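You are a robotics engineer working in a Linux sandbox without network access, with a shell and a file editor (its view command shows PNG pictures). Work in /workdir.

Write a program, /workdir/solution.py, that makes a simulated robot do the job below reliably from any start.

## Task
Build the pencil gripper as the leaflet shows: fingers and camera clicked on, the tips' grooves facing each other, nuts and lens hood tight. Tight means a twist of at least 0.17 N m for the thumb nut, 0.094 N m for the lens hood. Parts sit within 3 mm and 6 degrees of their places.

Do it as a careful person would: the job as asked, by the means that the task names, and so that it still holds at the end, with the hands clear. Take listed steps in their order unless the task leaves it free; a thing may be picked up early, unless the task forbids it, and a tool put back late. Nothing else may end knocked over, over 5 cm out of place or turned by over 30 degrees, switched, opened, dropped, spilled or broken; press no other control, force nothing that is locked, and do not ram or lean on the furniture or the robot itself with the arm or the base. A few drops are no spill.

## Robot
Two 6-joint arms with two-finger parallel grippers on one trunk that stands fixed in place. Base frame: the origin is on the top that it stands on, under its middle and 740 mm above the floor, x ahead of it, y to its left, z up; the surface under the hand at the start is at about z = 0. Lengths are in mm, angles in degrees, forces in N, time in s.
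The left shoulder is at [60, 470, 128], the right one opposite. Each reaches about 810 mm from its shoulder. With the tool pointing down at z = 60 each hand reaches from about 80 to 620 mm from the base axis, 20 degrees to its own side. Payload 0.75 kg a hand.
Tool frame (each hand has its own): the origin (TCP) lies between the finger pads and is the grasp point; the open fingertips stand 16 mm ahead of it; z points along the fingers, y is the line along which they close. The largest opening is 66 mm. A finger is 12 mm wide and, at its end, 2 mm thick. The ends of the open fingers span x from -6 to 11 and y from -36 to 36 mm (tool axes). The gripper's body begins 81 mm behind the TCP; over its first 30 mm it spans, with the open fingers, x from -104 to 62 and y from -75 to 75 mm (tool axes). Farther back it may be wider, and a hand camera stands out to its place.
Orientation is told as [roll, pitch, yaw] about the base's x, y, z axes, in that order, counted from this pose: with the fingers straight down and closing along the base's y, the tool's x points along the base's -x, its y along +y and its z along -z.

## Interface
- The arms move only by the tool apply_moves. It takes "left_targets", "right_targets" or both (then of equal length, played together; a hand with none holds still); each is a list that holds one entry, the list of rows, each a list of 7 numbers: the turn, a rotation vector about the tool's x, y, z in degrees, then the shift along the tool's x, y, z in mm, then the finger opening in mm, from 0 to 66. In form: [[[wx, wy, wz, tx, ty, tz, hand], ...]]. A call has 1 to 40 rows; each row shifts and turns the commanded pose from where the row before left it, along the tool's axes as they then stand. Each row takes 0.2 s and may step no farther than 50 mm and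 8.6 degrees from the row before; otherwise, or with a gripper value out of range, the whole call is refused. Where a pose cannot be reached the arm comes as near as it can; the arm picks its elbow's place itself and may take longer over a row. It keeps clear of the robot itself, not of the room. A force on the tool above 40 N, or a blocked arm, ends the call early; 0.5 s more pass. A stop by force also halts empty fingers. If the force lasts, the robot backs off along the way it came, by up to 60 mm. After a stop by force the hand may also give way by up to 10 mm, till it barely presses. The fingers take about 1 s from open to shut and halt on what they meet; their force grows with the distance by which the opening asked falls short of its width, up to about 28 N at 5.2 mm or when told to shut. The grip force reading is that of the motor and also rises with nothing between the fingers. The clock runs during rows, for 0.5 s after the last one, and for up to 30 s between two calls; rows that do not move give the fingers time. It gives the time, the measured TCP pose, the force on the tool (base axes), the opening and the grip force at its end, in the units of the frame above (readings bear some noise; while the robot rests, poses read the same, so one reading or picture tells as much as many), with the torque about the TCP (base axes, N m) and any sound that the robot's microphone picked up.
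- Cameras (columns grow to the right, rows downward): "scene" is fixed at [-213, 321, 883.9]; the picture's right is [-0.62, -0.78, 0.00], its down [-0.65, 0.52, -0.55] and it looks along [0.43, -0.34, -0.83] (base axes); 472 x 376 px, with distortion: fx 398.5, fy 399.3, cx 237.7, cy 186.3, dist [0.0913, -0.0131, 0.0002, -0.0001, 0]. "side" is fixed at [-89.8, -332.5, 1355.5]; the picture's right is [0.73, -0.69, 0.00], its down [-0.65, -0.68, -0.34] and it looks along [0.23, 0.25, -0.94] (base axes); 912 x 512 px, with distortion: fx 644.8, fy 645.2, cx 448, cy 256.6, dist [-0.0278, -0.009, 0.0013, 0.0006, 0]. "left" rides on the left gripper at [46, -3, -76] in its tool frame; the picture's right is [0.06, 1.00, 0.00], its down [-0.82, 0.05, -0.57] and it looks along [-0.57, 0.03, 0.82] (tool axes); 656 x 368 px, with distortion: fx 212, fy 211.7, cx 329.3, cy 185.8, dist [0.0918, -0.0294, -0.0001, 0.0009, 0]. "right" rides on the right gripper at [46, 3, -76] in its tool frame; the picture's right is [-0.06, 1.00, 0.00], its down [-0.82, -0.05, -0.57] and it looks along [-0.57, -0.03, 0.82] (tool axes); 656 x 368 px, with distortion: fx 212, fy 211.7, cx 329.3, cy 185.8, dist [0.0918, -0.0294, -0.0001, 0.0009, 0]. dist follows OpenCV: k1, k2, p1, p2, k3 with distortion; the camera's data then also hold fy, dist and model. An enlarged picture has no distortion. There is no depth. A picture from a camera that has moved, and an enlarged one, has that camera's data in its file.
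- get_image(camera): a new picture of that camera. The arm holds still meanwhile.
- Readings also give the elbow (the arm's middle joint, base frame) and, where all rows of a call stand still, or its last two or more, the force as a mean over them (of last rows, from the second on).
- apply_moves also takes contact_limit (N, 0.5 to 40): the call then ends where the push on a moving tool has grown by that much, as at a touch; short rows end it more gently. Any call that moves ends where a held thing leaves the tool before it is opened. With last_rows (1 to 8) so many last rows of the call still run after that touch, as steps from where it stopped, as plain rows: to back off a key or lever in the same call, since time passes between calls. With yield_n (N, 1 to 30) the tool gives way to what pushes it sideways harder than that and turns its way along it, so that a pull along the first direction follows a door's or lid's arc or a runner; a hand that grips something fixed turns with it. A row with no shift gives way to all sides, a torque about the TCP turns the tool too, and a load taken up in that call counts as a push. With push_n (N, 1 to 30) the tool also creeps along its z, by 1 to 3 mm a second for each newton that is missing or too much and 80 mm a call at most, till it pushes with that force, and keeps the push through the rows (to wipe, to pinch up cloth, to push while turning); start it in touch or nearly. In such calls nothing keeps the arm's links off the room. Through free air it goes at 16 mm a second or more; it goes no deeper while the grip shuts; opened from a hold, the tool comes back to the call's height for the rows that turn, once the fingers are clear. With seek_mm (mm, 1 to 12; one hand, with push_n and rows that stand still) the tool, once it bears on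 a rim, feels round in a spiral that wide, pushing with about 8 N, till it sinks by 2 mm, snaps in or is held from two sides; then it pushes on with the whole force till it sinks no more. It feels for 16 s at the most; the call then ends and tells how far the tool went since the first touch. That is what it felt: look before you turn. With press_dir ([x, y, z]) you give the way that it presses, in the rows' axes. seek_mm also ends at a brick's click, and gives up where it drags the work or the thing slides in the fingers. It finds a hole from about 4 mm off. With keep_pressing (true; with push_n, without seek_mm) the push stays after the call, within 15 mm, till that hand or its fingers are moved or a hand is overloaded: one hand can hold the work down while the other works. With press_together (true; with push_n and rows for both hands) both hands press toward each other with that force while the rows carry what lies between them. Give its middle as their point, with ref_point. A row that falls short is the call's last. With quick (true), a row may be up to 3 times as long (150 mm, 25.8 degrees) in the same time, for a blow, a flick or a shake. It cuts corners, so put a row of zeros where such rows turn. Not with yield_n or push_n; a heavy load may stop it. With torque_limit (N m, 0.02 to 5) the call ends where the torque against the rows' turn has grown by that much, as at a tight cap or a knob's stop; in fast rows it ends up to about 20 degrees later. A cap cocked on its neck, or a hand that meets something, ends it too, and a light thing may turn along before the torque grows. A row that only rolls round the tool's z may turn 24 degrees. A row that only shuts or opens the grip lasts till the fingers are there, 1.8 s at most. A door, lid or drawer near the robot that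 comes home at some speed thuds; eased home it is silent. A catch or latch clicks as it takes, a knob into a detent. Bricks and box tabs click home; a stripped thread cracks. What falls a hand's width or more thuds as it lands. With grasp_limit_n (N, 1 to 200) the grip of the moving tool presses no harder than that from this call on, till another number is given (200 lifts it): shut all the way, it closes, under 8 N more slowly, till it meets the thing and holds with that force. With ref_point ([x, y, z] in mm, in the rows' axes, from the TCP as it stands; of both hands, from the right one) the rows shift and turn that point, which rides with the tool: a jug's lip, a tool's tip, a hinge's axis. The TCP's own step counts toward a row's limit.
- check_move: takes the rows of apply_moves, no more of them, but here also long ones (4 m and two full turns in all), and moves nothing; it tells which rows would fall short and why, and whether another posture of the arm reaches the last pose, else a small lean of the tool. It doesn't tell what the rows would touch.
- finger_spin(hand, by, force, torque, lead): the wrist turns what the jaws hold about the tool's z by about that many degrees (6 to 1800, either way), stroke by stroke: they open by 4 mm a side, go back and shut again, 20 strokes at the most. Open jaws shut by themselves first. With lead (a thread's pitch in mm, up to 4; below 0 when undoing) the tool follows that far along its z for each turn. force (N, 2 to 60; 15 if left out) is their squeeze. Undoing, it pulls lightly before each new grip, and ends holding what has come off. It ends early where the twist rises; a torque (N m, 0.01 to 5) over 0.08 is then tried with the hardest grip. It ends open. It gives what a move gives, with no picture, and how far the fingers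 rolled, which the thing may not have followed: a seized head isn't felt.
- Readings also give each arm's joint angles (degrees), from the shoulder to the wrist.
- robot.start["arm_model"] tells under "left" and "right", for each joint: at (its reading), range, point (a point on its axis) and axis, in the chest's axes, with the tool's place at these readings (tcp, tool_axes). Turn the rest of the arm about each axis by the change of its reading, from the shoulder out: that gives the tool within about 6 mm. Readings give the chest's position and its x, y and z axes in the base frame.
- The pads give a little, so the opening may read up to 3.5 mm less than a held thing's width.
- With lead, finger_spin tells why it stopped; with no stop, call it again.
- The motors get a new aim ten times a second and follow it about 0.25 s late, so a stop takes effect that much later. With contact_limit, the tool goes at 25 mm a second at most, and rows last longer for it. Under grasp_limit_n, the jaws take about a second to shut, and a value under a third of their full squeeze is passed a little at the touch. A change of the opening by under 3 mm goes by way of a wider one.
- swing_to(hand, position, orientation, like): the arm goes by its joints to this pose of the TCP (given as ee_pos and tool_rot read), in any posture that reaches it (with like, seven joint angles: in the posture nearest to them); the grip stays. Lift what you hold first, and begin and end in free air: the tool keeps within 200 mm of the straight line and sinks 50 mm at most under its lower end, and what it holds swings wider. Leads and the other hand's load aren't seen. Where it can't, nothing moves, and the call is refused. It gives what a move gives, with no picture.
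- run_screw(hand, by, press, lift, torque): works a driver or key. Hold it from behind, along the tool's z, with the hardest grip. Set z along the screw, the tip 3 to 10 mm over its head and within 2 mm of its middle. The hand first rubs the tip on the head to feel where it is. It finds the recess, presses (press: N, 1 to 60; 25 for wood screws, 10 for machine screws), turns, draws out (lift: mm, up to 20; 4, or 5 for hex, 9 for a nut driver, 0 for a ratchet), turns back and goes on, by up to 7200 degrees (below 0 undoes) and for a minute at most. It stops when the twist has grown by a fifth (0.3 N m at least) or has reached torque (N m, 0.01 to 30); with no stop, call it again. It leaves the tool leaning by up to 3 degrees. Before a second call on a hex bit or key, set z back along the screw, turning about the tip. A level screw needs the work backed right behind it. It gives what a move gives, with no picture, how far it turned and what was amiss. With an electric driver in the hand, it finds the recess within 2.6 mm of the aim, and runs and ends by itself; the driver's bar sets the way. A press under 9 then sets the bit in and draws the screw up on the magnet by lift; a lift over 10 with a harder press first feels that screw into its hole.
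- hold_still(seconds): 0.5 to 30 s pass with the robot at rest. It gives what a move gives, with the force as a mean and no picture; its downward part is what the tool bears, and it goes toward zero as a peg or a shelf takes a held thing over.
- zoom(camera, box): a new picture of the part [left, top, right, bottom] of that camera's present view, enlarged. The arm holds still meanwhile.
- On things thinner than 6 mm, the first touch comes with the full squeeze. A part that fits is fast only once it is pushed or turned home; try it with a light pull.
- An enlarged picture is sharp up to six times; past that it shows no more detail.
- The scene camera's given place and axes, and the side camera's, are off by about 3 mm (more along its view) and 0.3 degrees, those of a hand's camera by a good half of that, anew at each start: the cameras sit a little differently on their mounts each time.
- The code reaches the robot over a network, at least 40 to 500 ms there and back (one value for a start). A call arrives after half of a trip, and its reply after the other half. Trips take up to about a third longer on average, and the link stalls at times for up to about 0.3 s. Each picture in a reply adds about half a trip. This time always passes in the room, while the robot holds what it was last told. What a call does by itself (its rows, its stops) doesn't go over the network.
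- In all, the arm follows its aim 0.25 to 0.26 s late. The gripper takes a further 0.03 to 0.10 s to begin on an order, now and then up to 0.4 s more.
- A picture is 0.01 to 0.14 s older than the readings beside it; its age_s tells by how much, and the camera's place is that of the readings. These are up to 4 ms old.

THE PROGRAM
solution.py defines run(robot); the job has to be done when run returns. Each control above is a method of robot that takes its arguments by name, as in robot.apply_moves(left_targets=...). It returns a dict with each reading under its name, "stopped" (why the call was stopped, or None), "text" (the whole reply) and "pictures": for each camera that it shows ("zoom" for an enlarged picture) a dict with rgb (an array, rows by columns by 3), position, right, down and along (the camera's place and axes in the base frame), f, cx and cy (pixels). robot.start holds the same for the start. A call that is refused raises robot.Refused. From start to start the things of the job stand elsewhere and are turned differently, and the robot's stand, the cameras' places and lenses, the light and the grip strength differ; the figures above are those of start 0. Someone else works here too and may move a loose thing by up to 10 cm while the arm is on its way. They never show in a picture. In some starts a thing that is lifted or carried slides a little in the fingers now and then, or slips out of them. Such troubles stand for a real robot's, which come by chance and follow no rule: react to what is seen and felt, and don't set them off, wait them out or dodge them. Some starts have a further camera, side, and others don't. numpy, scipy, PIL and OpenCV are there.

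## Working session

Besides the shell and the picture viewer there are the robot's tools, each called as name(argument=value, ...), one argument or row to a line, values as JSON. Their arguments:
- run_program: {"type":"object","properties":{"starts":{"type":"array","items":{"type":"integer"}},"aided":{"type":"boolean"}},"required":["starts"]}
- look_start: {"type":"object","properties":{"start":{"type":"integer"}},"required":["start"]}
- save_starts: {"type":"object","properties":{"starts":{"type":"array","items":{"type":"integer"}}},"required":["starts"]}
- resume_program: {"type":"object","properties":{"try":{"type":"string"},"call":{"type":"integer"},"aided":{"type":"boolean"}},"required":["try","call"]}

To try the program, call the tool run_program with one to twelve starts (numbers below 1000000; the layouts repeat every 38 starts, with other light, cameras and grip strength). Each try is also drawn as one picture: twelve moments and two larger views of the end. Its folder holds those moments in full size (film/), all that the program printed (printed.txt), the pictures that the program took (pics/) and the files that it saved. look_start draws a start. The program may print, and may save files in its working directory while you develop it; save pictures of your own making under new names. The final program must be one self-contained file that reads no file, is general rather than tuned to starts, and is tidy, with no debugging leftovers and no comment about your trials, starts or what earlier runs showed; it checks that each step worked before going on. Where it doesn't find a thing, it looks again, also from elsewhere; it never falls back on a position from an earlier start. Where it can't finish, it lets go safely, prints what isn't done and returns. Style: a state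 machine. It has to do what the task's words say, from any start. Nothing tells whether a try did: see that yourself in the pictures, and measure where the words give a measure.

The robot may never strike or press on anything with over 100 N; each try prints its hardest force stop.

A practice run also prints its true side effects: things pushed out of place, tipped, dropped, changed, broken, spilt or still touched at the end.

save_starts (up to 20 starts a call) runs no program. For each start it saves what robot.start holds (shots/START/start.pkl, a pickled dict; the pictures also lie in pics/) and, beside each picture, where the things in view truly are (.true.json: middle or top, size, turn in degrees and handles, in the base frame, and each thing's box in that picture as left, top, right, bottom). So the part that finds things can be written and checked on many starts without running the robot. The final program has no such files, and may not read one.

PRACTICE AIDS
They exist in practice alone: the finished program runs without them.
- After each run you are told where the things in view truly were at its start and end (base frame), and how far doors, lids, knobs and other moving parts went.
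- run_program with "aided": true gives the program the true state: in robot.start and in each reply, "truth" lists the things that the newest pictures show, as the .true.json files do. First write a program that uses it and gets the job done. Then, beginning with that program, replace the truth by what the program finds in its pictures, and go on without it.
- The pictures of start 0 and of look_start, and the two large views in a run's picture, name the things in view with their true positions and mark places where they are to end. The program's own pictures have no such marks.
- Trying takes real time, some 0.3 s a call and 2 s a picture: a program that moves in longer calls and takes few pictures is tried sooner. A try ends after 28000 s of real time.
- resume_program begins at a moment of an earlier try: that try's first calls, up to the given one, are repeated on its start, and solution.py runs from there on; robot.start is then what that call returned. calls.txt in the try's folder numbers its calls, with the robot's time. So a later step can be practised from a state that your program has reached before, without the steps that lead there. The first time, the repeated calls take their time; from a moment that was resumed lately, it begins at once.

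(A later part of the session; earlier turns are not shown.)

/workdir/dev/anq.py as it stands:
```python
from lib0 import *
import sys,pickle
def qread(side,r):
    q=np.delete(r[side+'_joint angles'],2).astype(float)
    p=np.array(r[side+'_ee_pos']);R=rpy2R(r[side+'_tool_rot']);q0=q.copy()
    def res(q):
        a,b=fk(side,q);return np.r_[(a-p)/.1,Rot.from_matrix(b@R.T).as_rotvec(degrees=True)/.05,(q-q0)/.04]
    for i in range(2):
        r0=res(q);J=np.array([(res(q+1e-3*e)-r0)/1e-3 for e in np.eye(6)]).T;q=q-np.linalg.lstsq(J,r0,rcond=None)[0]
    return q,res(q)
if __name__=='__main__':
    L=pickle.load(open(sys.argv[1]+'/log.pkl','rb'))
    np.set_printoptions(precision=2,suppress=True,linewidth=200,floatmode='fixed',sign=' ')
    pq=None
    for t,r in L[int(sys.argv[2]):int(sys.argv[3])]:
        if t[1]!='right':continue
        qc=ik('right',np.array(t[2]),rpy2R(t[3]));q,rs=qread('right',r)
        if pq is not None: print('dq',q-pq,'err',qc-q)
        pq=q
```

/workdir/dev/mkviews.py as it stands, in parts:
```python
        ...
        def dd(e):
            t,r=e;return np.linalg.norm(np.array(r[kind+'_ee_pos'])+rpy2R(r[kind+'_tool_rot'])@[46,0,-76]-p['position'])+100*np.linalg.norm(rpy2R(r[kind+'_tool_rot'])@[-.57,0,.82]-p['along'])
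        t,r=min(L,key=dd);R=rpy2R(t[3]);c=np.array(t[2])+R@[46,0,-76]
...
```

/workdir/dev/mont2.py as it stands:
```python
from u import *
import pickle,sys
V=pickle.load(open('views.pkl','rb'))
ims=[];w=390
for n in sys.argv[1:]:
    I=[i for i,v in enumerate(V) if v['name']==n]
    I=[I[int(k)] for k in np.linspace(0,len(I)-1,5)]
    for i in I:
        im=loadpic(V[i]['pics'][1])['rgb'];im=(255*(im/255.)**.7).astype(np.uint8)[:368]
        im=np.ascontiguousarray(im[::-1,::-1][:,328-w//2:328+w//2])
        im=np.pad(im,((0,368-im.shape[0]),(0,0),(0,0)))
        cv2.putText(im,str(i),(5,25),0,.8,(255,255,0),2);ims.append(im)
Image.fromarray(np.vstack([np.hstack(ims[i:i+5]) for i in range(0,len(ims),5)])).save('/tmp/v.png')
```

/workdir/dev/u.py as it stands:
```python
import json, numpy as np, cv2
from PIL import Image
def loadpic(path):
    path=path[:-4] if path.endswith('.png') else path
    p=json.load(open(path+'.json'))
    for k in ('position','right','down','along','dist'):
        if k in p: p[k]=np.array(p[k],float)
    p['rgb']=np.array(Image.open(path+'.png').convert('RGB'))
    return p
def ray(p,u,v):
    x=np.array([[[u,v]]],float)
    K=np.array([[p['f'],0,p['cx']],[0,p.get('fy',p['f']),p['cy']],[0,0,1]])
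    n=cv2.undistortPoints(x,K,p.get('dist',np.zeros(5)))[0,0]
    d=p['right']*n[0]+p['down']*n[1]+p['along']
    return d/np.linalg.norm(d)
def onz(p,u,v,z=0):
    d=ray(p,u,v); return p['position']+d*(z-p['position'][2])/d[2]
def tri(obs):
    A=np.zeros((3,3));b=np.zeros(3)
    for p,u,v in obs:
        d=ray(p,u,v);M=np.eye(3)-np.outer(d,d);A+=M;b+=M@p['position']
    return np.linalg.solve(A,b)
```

View /tmp/v2.png

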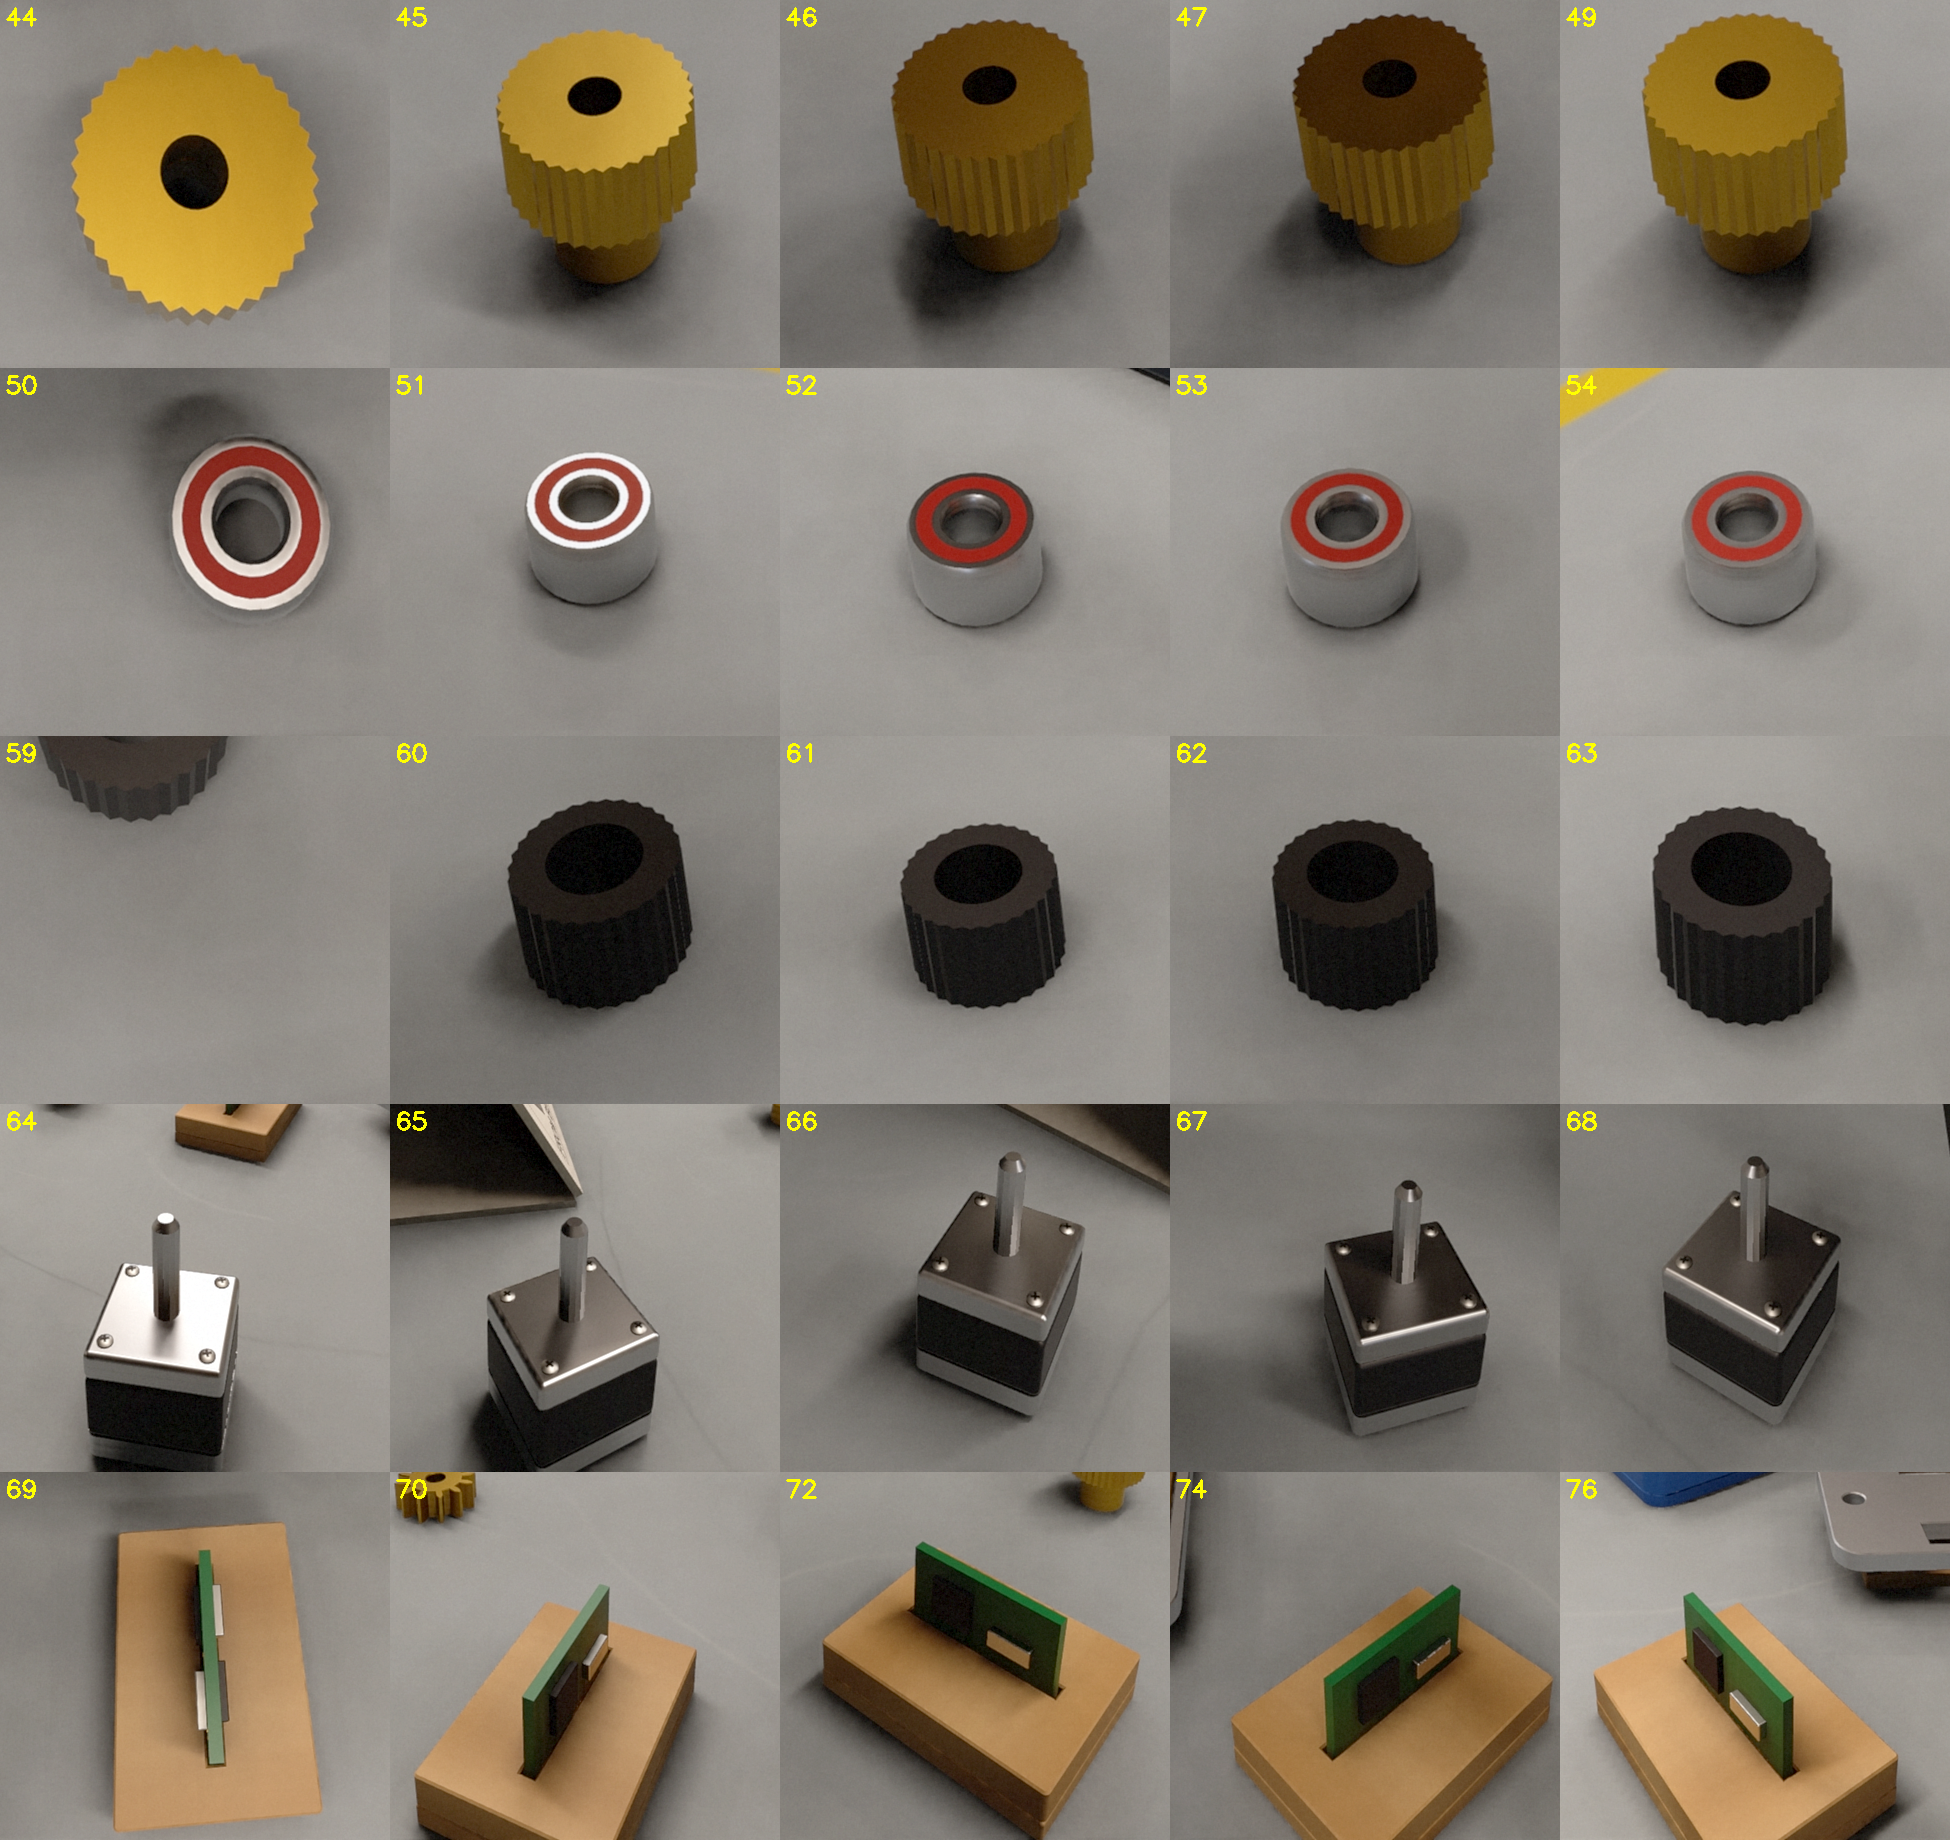

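View /tmp/v.png

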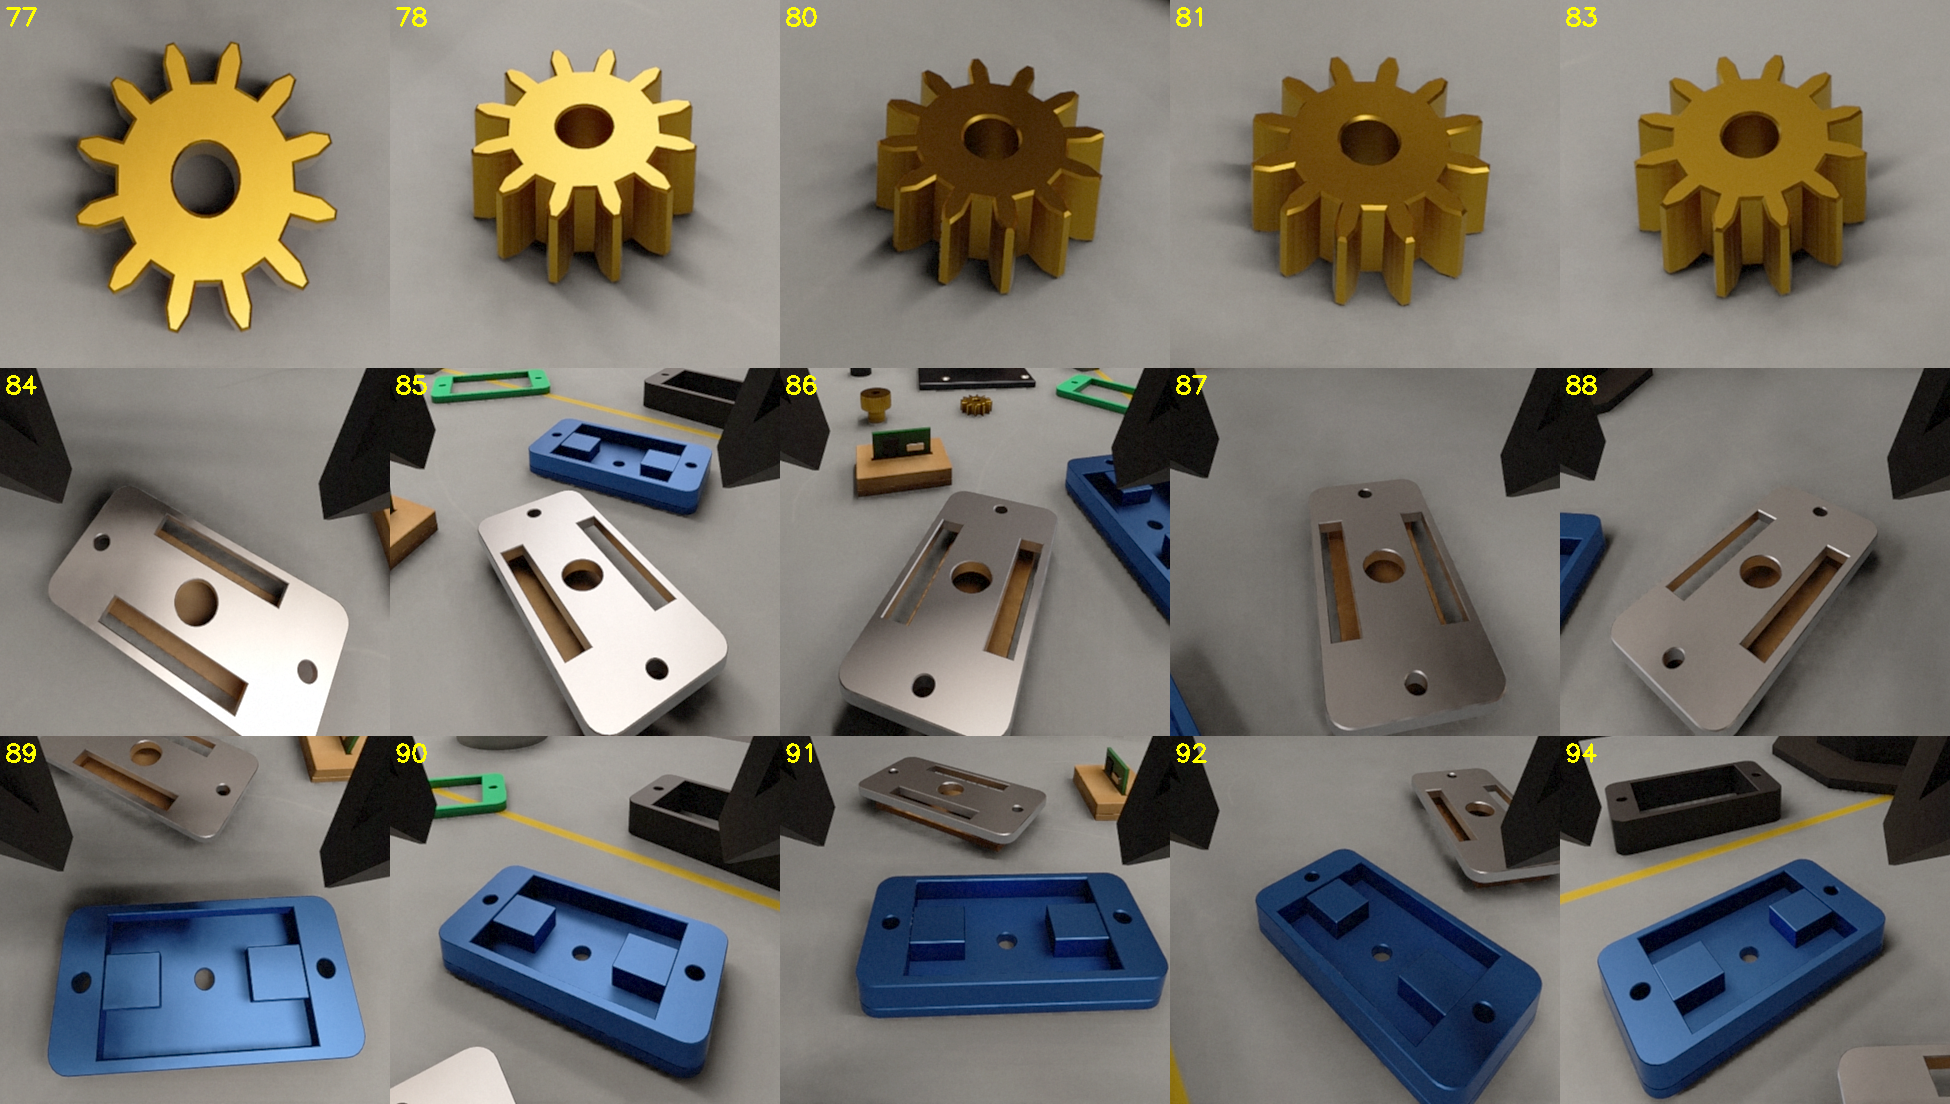

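```bash
cd /workdir/dev
cat > p_geom.py <<'E'
import numpy as np
import cv2
from scipy.spatial.transform import Rotation

# ---------------------------------------------------------------- poses
# A pose is a 4x4 matrix; a twist is (shift in mm, rotation vector in rad) in the pose's own axes.

DEG = np.pi / 180
DOWN = np.diag([-1.0, 1.0, -1.0, 1.0])


def pose(shift=(0, 0, 0), turn=None):
    T = np.eye(4)
    T[:3, 3] = shift
    if turn is not None:
        T[:3, :3] = turn
    return T


def rot(vector):
    return cv2.Rodrigues(np.asarray(vector, float))[0]


def at(x=0.0, y=0.0, z=0.0, yaw=0.0):
    return pose((x, y, z), rot((0, 0, yaw * DEG)))


def pitched(angle):
    return pose(turn=rot((0, angle * DEG, 0)))


def inv(T):
    return pose(-T[:3, :3].T @ T[:3, 3], T[:3, :3].T)


def carry(T, points):
    return np.asarray(points, float) @ T[:3, :3].T + T[:3, 3]


def twisted(T, twist):
    return T @ pose(twist[:3], rot(twist[3:]))


def twist_between(A, B):
    D = inv(A) @ B
    return np.r_[D[:3, 3], Rotation.from_matrix(D[:3, :3]).as_rotvec()]


def adjoint(T):
    """Maps a twist in the axes of T to the same motion in the axes that T is given in."""
    R, (x, y, z) = T[:3, :3], T[:3, 3]
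    return np.block([[R, np.array([[0, -z, y], [z, 0, -x], [-y, x, 0]]) @ R], [np.zeros((3, 3)), R]])


def yaw_of(T):
    return np.arctan2(T[1, 0], T[0, 0]) / DEG


def lean_of(T):
    return np.arccos(np.clip(abs(T[2, 2]), 0, 1)) / DEG


def wrap(angle, period=360.0):
    return (angle + period / 2) % period - period / 2


def norm(v):
    return np.linalg.norm(v, axis=-1)


def unit(v):
    return v / np.maximum(norm(v), 1e-12)[..., None]


def spread(shift, turn):
    """Covariance of a twist from standard deviations in mm and degrees."""
    return np.diag(np.r_[np.ones(3) * shift, np.ones(3) * turn * DEG] ** 2)


# ---------------------------------------------------------------- shapes

def rect(w, d, x=0.0, y=0.0, corner=0.0):
    signs = ((1, 1), (-1, 1), (-1, -1), (1, -1))
    if not corner:
        return np.array([(x + a * w / 2, y + b * d / 2) for a, b in signs])
    arc = np.linspace(0, np.pi / 2, 6)
    return np.array([(x + a * (w / 2 - corner) + corner * np.cos(t), y + b * (d / 2 - corner) + corner * np.sin(t))
                     for i, (a, b) in enumerate(signs) for t in arc + i * np.pi / 2])


def disc(diameter, x=0.0, y=0.0, sides=24):
    t = np.arange(sides) * 2 * np.pi / sides
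    return np.c_[np.cos(t), np.sin(t)] * diameter / 2 * (1 + 3.3 / sides ** 2) + (x, y)


def ring(outline, z):
    return np.c_[outline, np.full(len(outline), float(z))]


def prism(outline, low, high):
    return [ring(outline, low), ring(outline, high)]


def tenon(w, d, x, y, low, high, chamfer, taper):
    return prism(rect(w, d, x, y), low, high - taper) + [ring(rect(w - 2 * chamfer, d - 2 * chamfer, x, y), high)]


def pin(diameter, x, low, high, chamfer, taper):
    return prism(disc(diameter, x, 0, 16), low, high - taper) + [ring(disc(diameter - 2 * chamfer, x, 0, 16), high)]


class Shape:
    """Flat faces, which hide what lies behind them, and the edges between them, which show in pictures."""

    def __init__(self, sides, owner, planes, tints, edges):
        self.sides = sides      # the faces' borders: start, end
        self.owner = owner      # the face of each side
        self.planes = planes    # for each face: a point and the normal
        self.tints = tints      # for each face: the name of its colour
        self.edges = edges      # start, end, the two faces' normals, (rounding, weight, 0)

    def __add__(self, other):
        return Shape(np.r_[self.sides, other.sides], np.r_[self.owner, other.owner + len(self.planes)],
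                     np.r_[self.planes, other.planes], np.r_[self.tints, other.tints], np.r_[self.edges, other.edges])

    def __radd__(self, zero):
        return self

    def placed(self, T):
        R = T[:3, :3].T
        planes = np.stack([carry(T, self.planes[:, 0]), self.planes[:, 1] @ R], 1)
        edges = np.concatenate([carry(T, self.edges[:, :2]), self.edges[:, 2:4] @ R, self.edges[:, 4:]], 1)
        return Shape(carry(T, self.sides), self.owner, planes, self.tints, edges)

    def unmarked(self):
        return Shape(self.sides, self.owner, self.planes, self.tints, self.edges[:0])

    def corners(self):
        return self.sides[:, 0]

    def cast(self, rays):
        """Depth and face first met by the rays (x, y, 1) from the origin."""
        depth, face = np.full(len(rays), np.inf), np.full(len(rays), -1)
        offset = (self.planes[:, 0] * self.planes[:, 1]).sum(1)
        usable = offset < 0
        usable[self.owner[self.sides[:, 0, 2] < 3]] = False
        sides, owner = self.sides[usable[self.owner]], self.owner[usable[self.owner]]
        a, b = (sides[:, k, :2] / sides[:, k, 2:] for k in (0, 1))
        order = np.argsort(rays[:, 1])
        first, last = np.sort(np.searchsorted(rays[order, 1], np.c_[a[:, 1], b[:, 1]]), axis=1).T
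        count = last - first
        s = np.repeat(np.arange(len(a)), count)
        r = order[np.arange(len(s)) - np.repeat(np.cumsum(count) - count - first, count)]
        crossed = a[s, 0] + (rays[r, 1] - a[s, 1]) * (b[s, 0] - a[s, 0]) / (b[s, 1] - a[s, 1]) > rays[r, 0]
        pairs, times = np.unique(r[crossed] * len(offset) + owner[s[crossed]], return_counts=True)
        r, f = np.divmod(pairs[times % 2 == 1], len(offset))
        z = offset[f] / ((rays[r] * self.planes[f, 1, :2]).sum(1) + self.planes[f, 1, 2])
        far_first = np.argsort(-z)
        depth[r[far_first]], face[r[far_first]] = z[far_first], f[far_first]
        return depth, face


def solid(rings, tint, holes=(), pockets=(), rounding=0.0, weight=1.0, foot=1.0, top=1.0):
    """A body through anticlockwise rings, with holes through it and pockets in its top.
    foot and top weigh the edges of its first and last ring."""
    sides, owner, planes, edges = [], [], [], []

    def face(loops, normal):
        for loop in loops:
            sides.append(np.stack([loop, np.roll(loop, -1, 0)], 1))
            owner.append(np.full(len(loop), len(planes)))
        planes.append([loops[0][0], normal])

    def edge(a, b, n1, n2, share):
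        edges.append(np.stack([a, b, n1, n2, np.tile([rounding, weight * share, 0], (len(a), 1))], 1))

    def wall(wall_rings, sign, below):
        for low, high in zip(wall_rings, wall_rings[1:]):
            low2, high2 = np.roll(low, -1, 0), np.roll(high, -1, 0)
            normals = sign * unit(np.cross(high2 - low, high - low2))
            for quad, normal in zip(np.stack([low, low2, high2, high], 1), normals):
                face([quad], normal)
            edge(low, low2, np.broadcast_to(below, low.shape), normals, foot if low is wall_rings[0] else 1)
            edge(low, high, np.roll(normals, 1, 0), normals, 1)
            below = normals
        edge(high, high2, normals, np.broadcast_to(up, low.shape), top)

    up = unit(np.cross(rings[-1], np.roll(rings[-1], -1, 0)).sum(0))
    face([rings[0]] + [h[0] for h in holes], -up)
    face([rings[-1]] + [h[-1] for h in (*holes, *pockets)], up)
    wall(rings, 1, -up)
    for hole in holes:
        wall(hole, -1, -up)
    for pocket in pockets:
        face([pocket[0]], up)
        wall(pocket, -1, up)
    edges = np.concatenate(edges)
    return Shape(np.concatenate(sides), np.concatenate(owner), np.array(planes),
                 np.array([tint] * len(planes), dtype='U8'), edges[edges[:, 4, 1] > 0])


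# ---------------------------------------------------------------- pictures and edge fitting

class Picture:
    """An undistorted picture with its camera's pose as read."""

    def __init__(self, data):
        self.f, self.centre = data['f'], np.array([data['cx'], data['cy']]) - PIXEL_ORIGIN
        axes = np.array([data['right'], data['down'], data['along']]).T
        self.read = pose(data['position'], Rotation.from_matrix(axes).as_matrix())
        self.rgb = np.ascontiguousarray(data['rgb'])
        self.size = np.array(self.rgb.shape[1::-1])
        self.tone = cv2.GaussianBlur(np.sqrt(self.rgb.astype(np.float32) + 6), (0, 0), 0.7)
        self.maps = {}

    def project(self, points):
        return points[..., :2] / np.maximum(points[..., 2:], 1e-3) * self.f + self.centre

    def rays(self, pixels):
        return (pixels - self.centre) / self.f

    def inside(self, pixels, margin=0):
        return ((pixels >= margin) & (pixels <= self.size - 1 - margin)).all(-1)

    def sample(self, pixels, image=None):
        grid = pixels.reshape(len(pixels), -1, 2).astype(np.float32)
        values = cv2.remap(self.tone if image is None else image, grid, None, cv2.INTER_LINEAR,
                           borderMode=cv2.BORDER_REPLICATE)
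        return values.reshape(pixels.shape[:-1] + (-1,))

    def edge_maps(self, shrink):
        """How much each place of the shrunk picture looks like an edge, for eight directions."""
        if shrink not in self.maps:
            tone = cv2.resize(self.tone, None, fx=1 / shrink, fy=1 / shrink, interpolation=cv2.INTER_AREA)
            gx, gy = cv2.Scharr(tone, -1, 1, 0) / 32, cv2.Scharr(tone, -1, 0, 1) / 32
            xx, xy, yy = (gx * gx).sum(2), (gx * gy).sum(2), (gy * gy).sum(2)
            energy = xx + yy
            strength = energy / (energy + 0.03 * shrink)
            maps = []
            for t in np.arange(8) * np.pi / 8:
                c, s = float(np.cos(t)), float(np.sin(t))
                maps.append(strength * ((c * c * xx + 2 * c * s * xy + s * s * yy) / (energy + 1e-6)) ** 6)
            maps = np.array([cv2.GaussianBlur(cv2.dilate(m, np.ones((3, 3))), (0, 0), 0.8) for m in maps])
            self.maps[shrink] = maps - 0.5 * maps.mean(0)
        return self.maps[shrink]


PIXEL_ORIGIN = 0.5


def outline(shape, T, picture, screen=None, spacing=6.0, margin=3):
    """Points on the edges of the shape that show when it lies at T before the camera and behind the screen:
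    their places and directions in the shape's axes, their weights and the edges they lie on."""
    seen = shape.placed(T)
    a, b, n1, n2, extra = seen.edges.transpose(1, 0, 2)
    front1, front2 = (n1 * a).sum(1) < 0, (n2 * a).sum(1) < 0
    bend = (n1 * n2).sum(1)
    rim = front1 != front2
    shown = (rim | (front1 & front2 & (bend < 0.87))) & (np.minimum(a[:, 2], b[:, 2]) > 10)
    length = norm(picture.project(a) - picture.project(b)) * shown
    ends = np.cumsum(length)
    marks = np.arange(spacing / 2, ends[-1] if len(ends) else 0, spacing)
    e = np.searchsorted(ends, marks)
    t = (ends[e] - marks) / length[e]
    points = a[e] + (b - a)[e] * t[:, None]
    pixels = picture.project(points)
    keep = picture.inside(pixels, margin)
    e, t, points, pixels = e[keep], t[keep], points[keep], pixels[keep]
    keep = seen.cast(picture.rays(pixels))[0] > points[:, 2] - 0.15
    if screen is not None and len(e):
        around = pixels[:, None] + [[2, 2], [-2, 2], [2, -2], [-2, -2]]
        nearest = screen.cast(picture.rays(around.reshape(-1, 2)))[0].reshape(-1, 4).min(1)
        keep &= nearest > points[:, 2] - 1.0 - 8 * points[:, 2] / picture.f
    e, t, points = e[keep], t[keep], points[keep]
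    along, middle = unit(b - a)[e], unit(n1 + n2)[e]
    graze = unit(np.cross(along, points))
    graze *= np.sign((graze * middle).sum(1))[:, None]
    inward = middle * np.sqrt(2 / np.maximum(1 + bend[e], 0.2))[:, None]
    points = points + extra[e, :1] * (np.where(rim[e, None], graze, middle) - inward)
    return carry(inv(T), points), along @ T[:3, :3], extra[e, 1] * np.where(rim[e], 1.0, 0.6), (e, t)


def edge_normals(picture, T, points, along):
    pixels = picture.project(carry(T, points))
    tangent = unit(picture.project(carry(T, points + 0.01 * along)) - pixels)
    return pixels, tangent[:, ::-1] * (1, -1)


def edge_slopes(picture, T, points, normals):
    """How far each point moves across its edge in the picture for each component of a twist of T."""
    P = carry(T, points)
    d = np.c_[normals, -(normals * P[:, :2]).sum(1) / P[:, 2]] * (picture.f / P[:, 2:]) @ T[:3, :3]
    return np.c_[d, np.cross(points, d)]


def edges_across(picture, pixels, normals, reach):
    """The steps of colour along each normal: their distances in pixels and how clear they are."""
    steps = np.arange(-reach - 2, reach + 3)
    tangent = normals[:, ::-1] * (1, -1)
    grid = (pixels[:, None, None] + normals[:, None, None] * steps[None, :, None, None]
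            + tangent[:, None, None] * np.array([-2.0, 0, 2])[None, None, :, None])
    profile = picture.sample(grid).mean(2)
    slope = norm(profile[:, 2:] - profile[:, :-2]) / 2
    before, here, after = slope[:, :-2], slope[:, 1:-1], slope[:, 2:]
    peak = (here > before) & (here >= after)
    offset = steps[2:-2] + 0.5 * (before - after) / np.minimum(before - 2 * here + after, -1e-6) * peak
    clear = peak * here ** 4 / (here ** 4 + 0.14 ** 4) * np.minimum(1, 0.6 + 0.5 * here)
    return offset, clear


class Fit:
    """A fitted pose, the information that the pictures hold on it, and the share of its edges that they show."""

    def __init__(self, T, info, pull, quality, count):
        self.T, self.info, self.pull, self.quality, self.count = T, info, pull, quality, count


def refine(views, shape, T, expected, doubt, reach=8, spacing=6.0):
    """Fits the pose T of a shape to the edges in views of (picture, camera pose, screen before the shape),
    held to the expected pose with the covariance doubt."""
    hold = np.linalg.inv(doubt)
    rounds = [(reach, (reach / 2, reach / 3, reach / 4, reach / 6))] * (reach > 4) + [(4, (1.6, 1.2, 0.9)), (3, (0.8, 0.7))]
    for far, blurs in rounds:
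        found = []
        for picture, camera, screen in views:
            rel = inv(camera) @ T
            points, along, weight, _ = outline(shape, rel, picture, screen, spacing)
            if len(points):
                pixels, normals = edge_normals(picture, rel, points, along)
                offset, clear = edges_across(picture, pixels, normals, far)
                found.append((edge_slopes(picture, rel, points, normals), offset, clear, weight))
        if not found:
            return Fit(T, np.zeros((6, 6)), np.zeros(6), 0.0, 0)
        J, offset, clear, weight = map(np.concatenate, zip(*found))
        worth = weight / (0.5 ** 2 * max(3.0, len(J) / 40))
        pulled, x = twist_between(T, expected), np.zeros(6)
        for blur in np.repeat(blurs, 2):
            match = clear * np.exp(-0.5 * ((offset - (J @ x)[:, None]) / blur) ** 2)
            total = match.sum(1)
            aim = (match * offset).sum(1) / (total + 1e-9)
            w = worth * total / (total + 0.15) * min(1, (1.2 / blur) ** 2)
            info = J.T @ (J * w[:, None])
            x = np.linalg.solve(info + hold, J.T @ (w * aim) + hold @ pulled)
        T = twisted(T, x)
    near = (clear * np.exp(-0.5 * ((offset - (J @ x)[:, None]) / 1.0) ** 2)).max(1)
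    return Fit(T, info, J.T @ (w * (aim - J @ x)), float(near @ weight / weight.sum()), len(J))


def slide(picture, shape, T, radius, screen=None, shrink=3, count=2):
    """The best shifts of the shape's outline within the picture, up to radius pixels, as (score, shift)."""
    points, along, weight, _ = outline(shape, T, picture, screen, 2.5 * shrink, -radius)
    if len(points) < 8:
        return []
    pixels, normals = edge_normals(picture, T, points, along)
    r = int(radius / shrink) + 1
    maps = picture.edge_maps(shrink)
    maps = np.pad(maps, ((0, 0), (2 * r + 2,) * 2, (2 * r + 2,) * 2), constant_values=0.15)
    bins = np.round(np.arctan2(normals[:, 1], normals[:, 0]) * 8 / np.pi).astype(int) % 8
    cells = np.round((pixels + 0.5) / shrink - 0.5).astype(int) + r + 2
    score = np.zeros((2 * r + 1, 2 * r + 1), np.float32)
    for k, (u, v), w in zip(bins, cells, weight / weight.sum()):
        score += float(w) * maps[k, v:v + 2 * r + 1, u:u + 2 * r + 1]
    vs, us = np.nonzero(score >= cv2.dilate(score, np.ones((5, 5))))
    best = np.argsort(-score[vs, us])[:count]
    return [(float(score[vs[i], us[i]]), np.array([us[i] - r, vs[i] - r]) * float(shrink)) for i in best]


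def shifted_in_view(picture, T, shift, centre):
    """The pose before the camera that moves the shape's centre by so many pixels at the same distance."""
    P = carry(T, centre)
    ray = np.r_[picture.rays(picture.project(P) + shift), 1]
    return pose(unit(ray) * norm(P) - P) @ T
E
cat > mdl.py <<'E'
from p_geom import *
class P(dict):
    __getattr__=dict.__getitem__
def plate(h,tint,holes,p,pockets=()):
    return solid(prism(rect(p.L,p.W,corner=p.c),0,h),tint,[prism(disc(p.hole,s*p.hx,0,16),0,h) for s in (-1,1)]+[prism(o,0,h) for o in holes],pockets,rounding=p.r)
def base(p):
    z=p.z
    s=solid(prism(rect(p.fw,p.fd,0,p.fy),0,p.fh),'black',rounding=p.fr)
    s+=solid(prism(disc(40),p.fh,z-p.pt),'metal',weight=0)
    s+=solid(prism(rect(110,56,corner=p.c),z-p.pt,z),'metal',rounding=p.r)
    s+=solid(prism(rect(p.tw,p.ty-28,0,(p.ty+28)/2),z-p.pt,p.tz),'metal',rounding=p.r)
    s+=solid(tenon(p.nw,p.nd,0,p.ny,p.tz,p.nz,p.nc,p.nt),'metal')
    s+=solid(prism(rect(p.mo,p.mo),z,p.mz),'black',[prism(rect(p.mi,p.mi),z,p.mz)],rounding=.3)
    s+=solid(prism(rect(p.sw,p.sd,p.sx),z,p.sz),'white',pockets=[prism(rect(p.si,p.sj,p.sx),z+1,p.sz)])
    for k in (-1,1): s+=solid(pin(p.ud,k*p.ux,z,p.uz,p.uc,p.ut),'metal')
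    for k in (-1,1):
        for y in (p.y1,p.y2): s+=solid(prism(disc(p.cd,k*p.cx,y,16),p.fh,p.ch),'metal',foot=0)
    return s
def rackline(p):
    pts=[(32,p.y0),(32,p.y1)]
    for k in range(4,-5,-1):
        x=p.x0+k*p.pitch;pts+=[(x+p.wr/2,p.y1),(x+p.wt/2,p.y2),(x-p.wt/2,p.y2),(x-p.wr/2,p.y1)]
    return np.array(pts+[(-32,p.y1),(-32,p.y0)])
def jaw(p):
    return solid(prism(rackline(p),0,p.h),'grey')+solid(tenon(p.pw,p.pd,p.px,p.py,p.h,34,p.pc,p.pt),'grey')
def tip(p):
    prof=np.array([(-p.w/2,p.z1),(p.w/2,p.z1),(p.w/2,p.g0),(p.gx,(p.g0+p.g1)/2),(p.w/2,p.g1),(p.w/2,30),(p.tx,30),(-p.w/2,p.tz)])
    rings=[np.c_[prof[:,0],np.full(len(prof),y),prof[:,1]] for y in (p.d/2,-p.d/2)]
    return solid(prism(rect(p.w0,p.d0),0,p.z1),'red',rounding=p.r0,top=0)+solid(rings,'red',rounding=p.r)
def post(p):
    return solid(prism(rect(p.w,p.d),0,p.h),'orange',rounding=p.r)+solid(tenon(p.tw,p.td,0,0,p.h,49,p.c,p.t),'orange')
def finger(p):
    return solid(prism(rect(p.sw,p.sd,0,p.sy),0,p.sh),'white',rounding=p.r)+solid(prism(rect(p.bw,p.bd,0,p.by),0,p.bh),'white',rounding=p.r)+solid(tenon(p.tw,p.td,0,p.ty,p.bh,52,p.c,p.t),'white')
def camera(p):
    return solid(prism(rect(p.w,p.d,corner=p.c),0,p.h),'grey',rounding=p.r)+solid(pin(p.ld,0,p.h,p.lh,p.lc,p.lt),'black')
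def nut(p):
    return solid(prism(disc(p.bd),0,p.bh),'brass')+solid(prism(disc(p.d,sides=32),p.bh,24),'brass',pockets=[prism(disc(p.hole),p.bh+1,24)])
def bearing(p):
    return solid(prism(disc(p.d),0,p.h),'metal',[prism(disc(p.hole),0,p.h)],rounding=p.r)+solid(prism(disc(p.ro),p.h,p.h+.05),'red',[prism(disc(p.ri),p.h,p.h+.05)],foot=0)
def hood(p):
    return solid(prism(disc(p.d,sides=32),0,p.h),'black',[prism(disc(p.hole),0,p.h)])
def motor(p):
    o=rect(p.w,p.w)
    return solid(prism(o,0,p.z1),'metal',rounding=p.r,top=0)+solid(prism(o,p.z1,p.z2),'black',rounding=p.r)+solid(prism(o,p.z2,p.h),'metal',rounding=p.r,foot=0)+solid(pin(p.sd,0,p.h,56,p.c,p.t),'metal')
def board(p):
    s=solid(prism(rect(p.t,36),5,31),'green')
    for k in (1,-1):
        s+=solid(prism(rect(p.ct,p.cw,k*(p.t+p.ct)/2,k*p.cy),p.c0,p.c1),'black')+solid(prism(rect(p.mt,p.mw,k*(p.t+p.mt)/2,k*p.my),p.m0,p.m1),'metal')
    return s+solid(prism(rect(p.hw,p.hd),0,p.hh),'wood',rounding=p.r)
def pinion(p):
    pts=[]
    for k in range(12):
        c,s=np.cos(k*np.pi/6),np.sin(k*np.pi/6)
        for r,w in ((p.r0,-p.w0),(p.r1,-p.w1),(p.r2,-p.w2),(p.r2,p.w2),(p.r1,p.w1),(p.r0,p.w0)): pts.append((r*c-w*s,r*s+w*c))
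    return solid(prism(np.array(pts),0,p.h),'brass',[prism(disc(p.hole),0,p.h)])
def cover(p):
    return plate(6,'metal',[rect(p.sw,p.sd,0,k*p.sy) for k in (-1,1)]+[disc(p.bd)],p).placed(at(z=12))+solid(prism(rect(p.kw,p.kd),0,12),'wood')
def guide(p):
    s=solid(prism(rect(p.L,p.W,corner=p.c),0,p.fz),'blue',[prism(disc(p.ch,0,0,16),0,p.fz)],rounding=p.r,top=0)
    s+=solid(prism(rect(p.L,p.W,corner=p.c),p.fz,16),'blue',[prism(disc(p.hole,k*p.hx,0,16),p.fz,16) for k in (-1,1)]+[prism(rect(p.ww,p.wd),p.fz,16)],rounding=p.r,foot=0)
    for k in (-1,1): s+=solid(prism(rect(p.ww/2-p.bx,p.bd,k*(p.ww/2+p.bx)/2),p.fz,p.bz),'blue',rounding=p.r)
    return s
def ring_(p): return plate(8,'mint',[rect(p.ww,p.wd)],p)
def shell(p): return plate(24,'black',[rect(p.ww,p.wd)],p)
PL=dict(L=110,W=56,c=9,hole=7,hx=45,r=.4)
M=dict(base=(base,P(z=24,fw=150,fd=114,fy=8,fh=6,fr=.8,pt=5,c=9,r=.5,tw=26,ty=58,tz=24,nw=10,nd=10,ny=46,nz=39,nc=1.5,nt=2.5,mo=37,mi=31,mz=28,sw=9,sd=43,sx=28,sz=31,si=3.5,sj=37,ud=6,ux=45,uz=92,uc=1.5,ut=2,cd=9,cx=64,y1=-39,y2=39,ch=7)),
 jaw=(jaw,P(y0=-6.5,y1=2.3,y2=6.5,x0=0,pitch=6.283,wr=4.2,wt=1.2,h=10,pw=12,pd=8,px=16,py=-2,pc=1.5,pt=2.5)),
 tip=(tip,P(w=15,d=19,w0=14.6,d0=18.6,z1=16,g0=18.5,g1=27,gx=3.5,tx=-2,tz=24,r=.4,r0=.7)),
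 post=(post,P(w=19,d=19,h=41,r=1,tw=9,td=9,c=1.5,t=2.5)),
 finger=(finger,P(sw=19,sd=15,sy=10,sh=19,bw=14,bd=20,by=-7.5,bh=18,tw=8,td=12,ty=-8,c=1.5,t=2.5,r=.8)),
 camera=(camera,P(w=28,d=28,c=4,h=24,r=.5,ld=10,lh=32,lc=.7,lt=1)),
 nut=(nut,P(bd=13,bh=11,d=23,hole=6.5)),bearing=(bearing,P(d=15.5,h=9,hole=7,r=.4,ro=13.4,ri=9.6)),hood=(hood,P(d=19.5,h=14,hole=11)),
 motor=(motor,P(w=30,z1=6,z2=22,h=28,r=1,sd=6,c=1.5,t=2)),
 board=(board,P(t=2.4,ct=1.6,cw=11,cy=-7,c0=17,c1=28,mt=2,mw=10,my=8,m0=19,m1=23,hw=36,hd=52,hh=13,r=.7)),
 pinion=(pinion,P(r0=9.4,r1=12,r2=13.8,w0=1.2,w1=1.1,w2=.45,h=10,hole=7)),
 cover=(cover,P(PL,sw=58,sd=10,sy=18,bd=16.5,kw=70,kd=36)),
 guide=(guide,P(PL,fz=5,ch=8,ww=76,wd=46,bx=16,bd=19,bz=15)),ring=(ring_,P(PL,ww=76,wd=46)),shell=(shell,P(PL,ww=76,wd=46)))
E
cat > vis.py <<'E'
from p_geom import *
from u import loadpic
from PIL import Image
def pic(f):
    return Picture(loadpic(f))
def overlay(p,items,scale=1,gamma=.7):
    im=(255*(p.rgb/255.)**gamma).astype(np.uint8)
    im=cv2.resize(im,None,fx=scale,fy=scale,interpolation=cv2.INTER_CUBIC)
    for k,(shape,T,*scr) in enumerate(items):
        pts,al,w,_=outline(shape,T,p,scr[0] if scr else None,4./scale)
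        for u,v in (p.project(carry(T,pts))+.5)*scale-.5:
            im[max(0,int(round(v))):int(round(v))+1,max(0,int(round(u))):int(round(u))+1]=[(0,255,255),(255,255,0),(255,0,255)][k%3]
    return im
def sheet(ims,n,f='/tmp/v.png'):
    h=max(i.shape[0] for i in ims);w=max(i.shape[1] for i in ims)
    ims=[np.pad(i,((0,h-i.shape[0]),(0,w-i.shape[1]),(0,0))) for i in ims]
    while len(ims)%n: ims.append(ims[0]*0)
    Image.fromarray(np.vstack([np.hstack(ims[i:i+n]) for i in range(0,len(ims),n)])).save(f)
def label(im,t):
    im=np.ascontiguousarray(im);cv2.putText(im,str(t),(5,18),0,.55,(255,255,0),1,cv2.LINE_AA);return im
E
cat > init_fit.py <<'E'
from vis import *
from mdl import M
import pickle,sys,os,time
V=pickle.load(open('views.pkl','rb'))
POSE={('base',272):at(264,-55,0,-90),('jaw',247):at(247,-176,0,-59),('jaw',255):at(255,-281,0,113),('tip',193):at(193,-179,0,-21),('post',168):at(168,-257,0,127),('finger',232):at(232,-352,0,-75),('finger',402):at(394,-348,0,0),('nut',329):at(329,-391,0,-73),('bearing',177):at(177,-109),('camera',144):at(144,-38,0,0),('hood',372):at(389,-36),('motor',488):at(488,218,0,-159),('board',349):at(349,167,0,-83),('pinion',288):at(288,73,0,64),('cover',320):at(320,274,0,-117),('guide',217):at(217,238,0,-84),('shell',91):at(91,262,0,-96),('ring',151):at(151,64,0,135)}
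def params(n):
    f,p=M[n]
    if os.path.exists(f'par_{n}.pkl'): p=type(p)({**p,**pickle.load(open(f'par_{n}.pkl','rb'))})
    return f,p
if __name__=='__main__':
    R=pickle.load(open('rel.pkl','rb')) if os.path.exists('rel.pkl') else {}
    ims=[]
    for n in sys.argv[1:]:
        f,p=params(n);S=f(p);c=(S.corners().min(0)+S.corners().max(0))/2
        for i,v in enumerate(V):
            if v['name']!=n: continue
            t0=time.time()
            pc=pic(v['pics'][1]);W=POSE[n,v['X'][0]];C=[]
            yaws=np.arange(-12,13,3) if not (n=='camera' or v['X'][0]==402) else np.arange(0,90 if n=='camera' else 360,6)
            if n in('nut','hood','bearing'): yaws=[0]
            for y in yaws:
                T=inv(pc.read)@W@at(yaw=y)
                C+=[(s,shifted_in_view(pc,T,d,c)) for s,d in slide(pc,S,T,min(200,25*pc.f/160),shrink=4)]
            C.sort(key=lambda e:-e[0]);best=None
            for s,T in C[:4]:
                D=spread(10,[3,3,.01 if n in('nut','hood','bearing') else 5]);F=refine([(pc,np.eye(4),None)],S,T,T,D,16);F=refine([(pc,np.eye(4),None)],S,F.T,T,D,8)
                if best is None or F.quality>best.quality: best=F
            R[i]=best.T;d=twist_between(inv(pc.read)@W,best.T)
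            print(n,i,'%.2f %.2f'%(C[0][0],best.quality),d[:3].round(1),(d[3:]/DEG).round(1),'%.1fs'%(time.time()-t0))
    pickle.dump(R,open('rel.pkl','wb'))
E
cat > show.py <<'E'
from init_fit import *
R=pickle.load(open('rel.pkl','rb'));ims=[]
w=int(sys.argv[1])
for a in sys.argv[2:]:
    i=int(a);f,p=params(V[i]['name']);pc=pic(V[i]['pics'][1])
    ims.append(label(overlay(pc,[(f(p),R[i])])[::-1,::-1][:,328-w//2:328+w//2],i))
sheet(ims,1400//w)
E
python3 init_fit.py base; python3 show.py 656 0 4 101 6
```

```text
base 0 0.61 0.70 [1.1 7.5 1.3] [ 0.8 -0.9  6.1] 0.3s
base 1 0.60 0.62 [-2.1  4.9  5.7] [-3.2 -3.1  3.9] 0.3s
base 2 0.61 0.63 [-2.6  7.7  3.2] [ 1.7 -2.4  6. ] 0.3s
base 3 0.56 0.66 [-3.9  5.7  0.8] [ 3.4 -0.1  5.6] 0.2s
base 4 0.60 0.59 [-3.1  6.7  1.9] [1.6 1.5 5.7] 0.3s
base 5 0.58 0.71 [-2.9  4.7  2.8] [0.2 0.4 6.2] 0.2s
base 6 0.62 0.70 [-0.6  5.8  1.6] [ 0.7 -1.1  6.2] 0.3s
base 7 0.63 0.70 [-1.6  8.8  2. ] [0.8 0.  6.4] 0.2s
base 8 0.58 0.72 [-2.4  9.   3.1] [ 0.2 -1.7  6.2] 0.2s
base 9 0.56 0.62 [0.8 5.2 4.5] [ 2.5 -3.1  4.6] 0.2s
base 101 0.58 0.59 [ 2.2 13.5 -1.2] [ 2.  -0.   2.6] 0.2s
base 102 0.55 0.67 [-3.2 11.9  2.9] [ 1.9 -0.4  1.6] 0.2s
base 103 0.63 0.62 [ 4.3  0.7 11. ] [-0.3 -2.1 -1.1] 0.2s
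base 104 0.59 0.67 [4.5 6.5 3.6] [ 2.7 -0.1  1.8] 0.2s
base 105 0.56 0.68 [6.6 6.8 4.9] [ 2.3 -2.2  1.6] 0.2s
base 106 0.64 0.60 [ 1.3 -7.9 11.7] [-0.3 -1.6 -0.8] 0.2s
```

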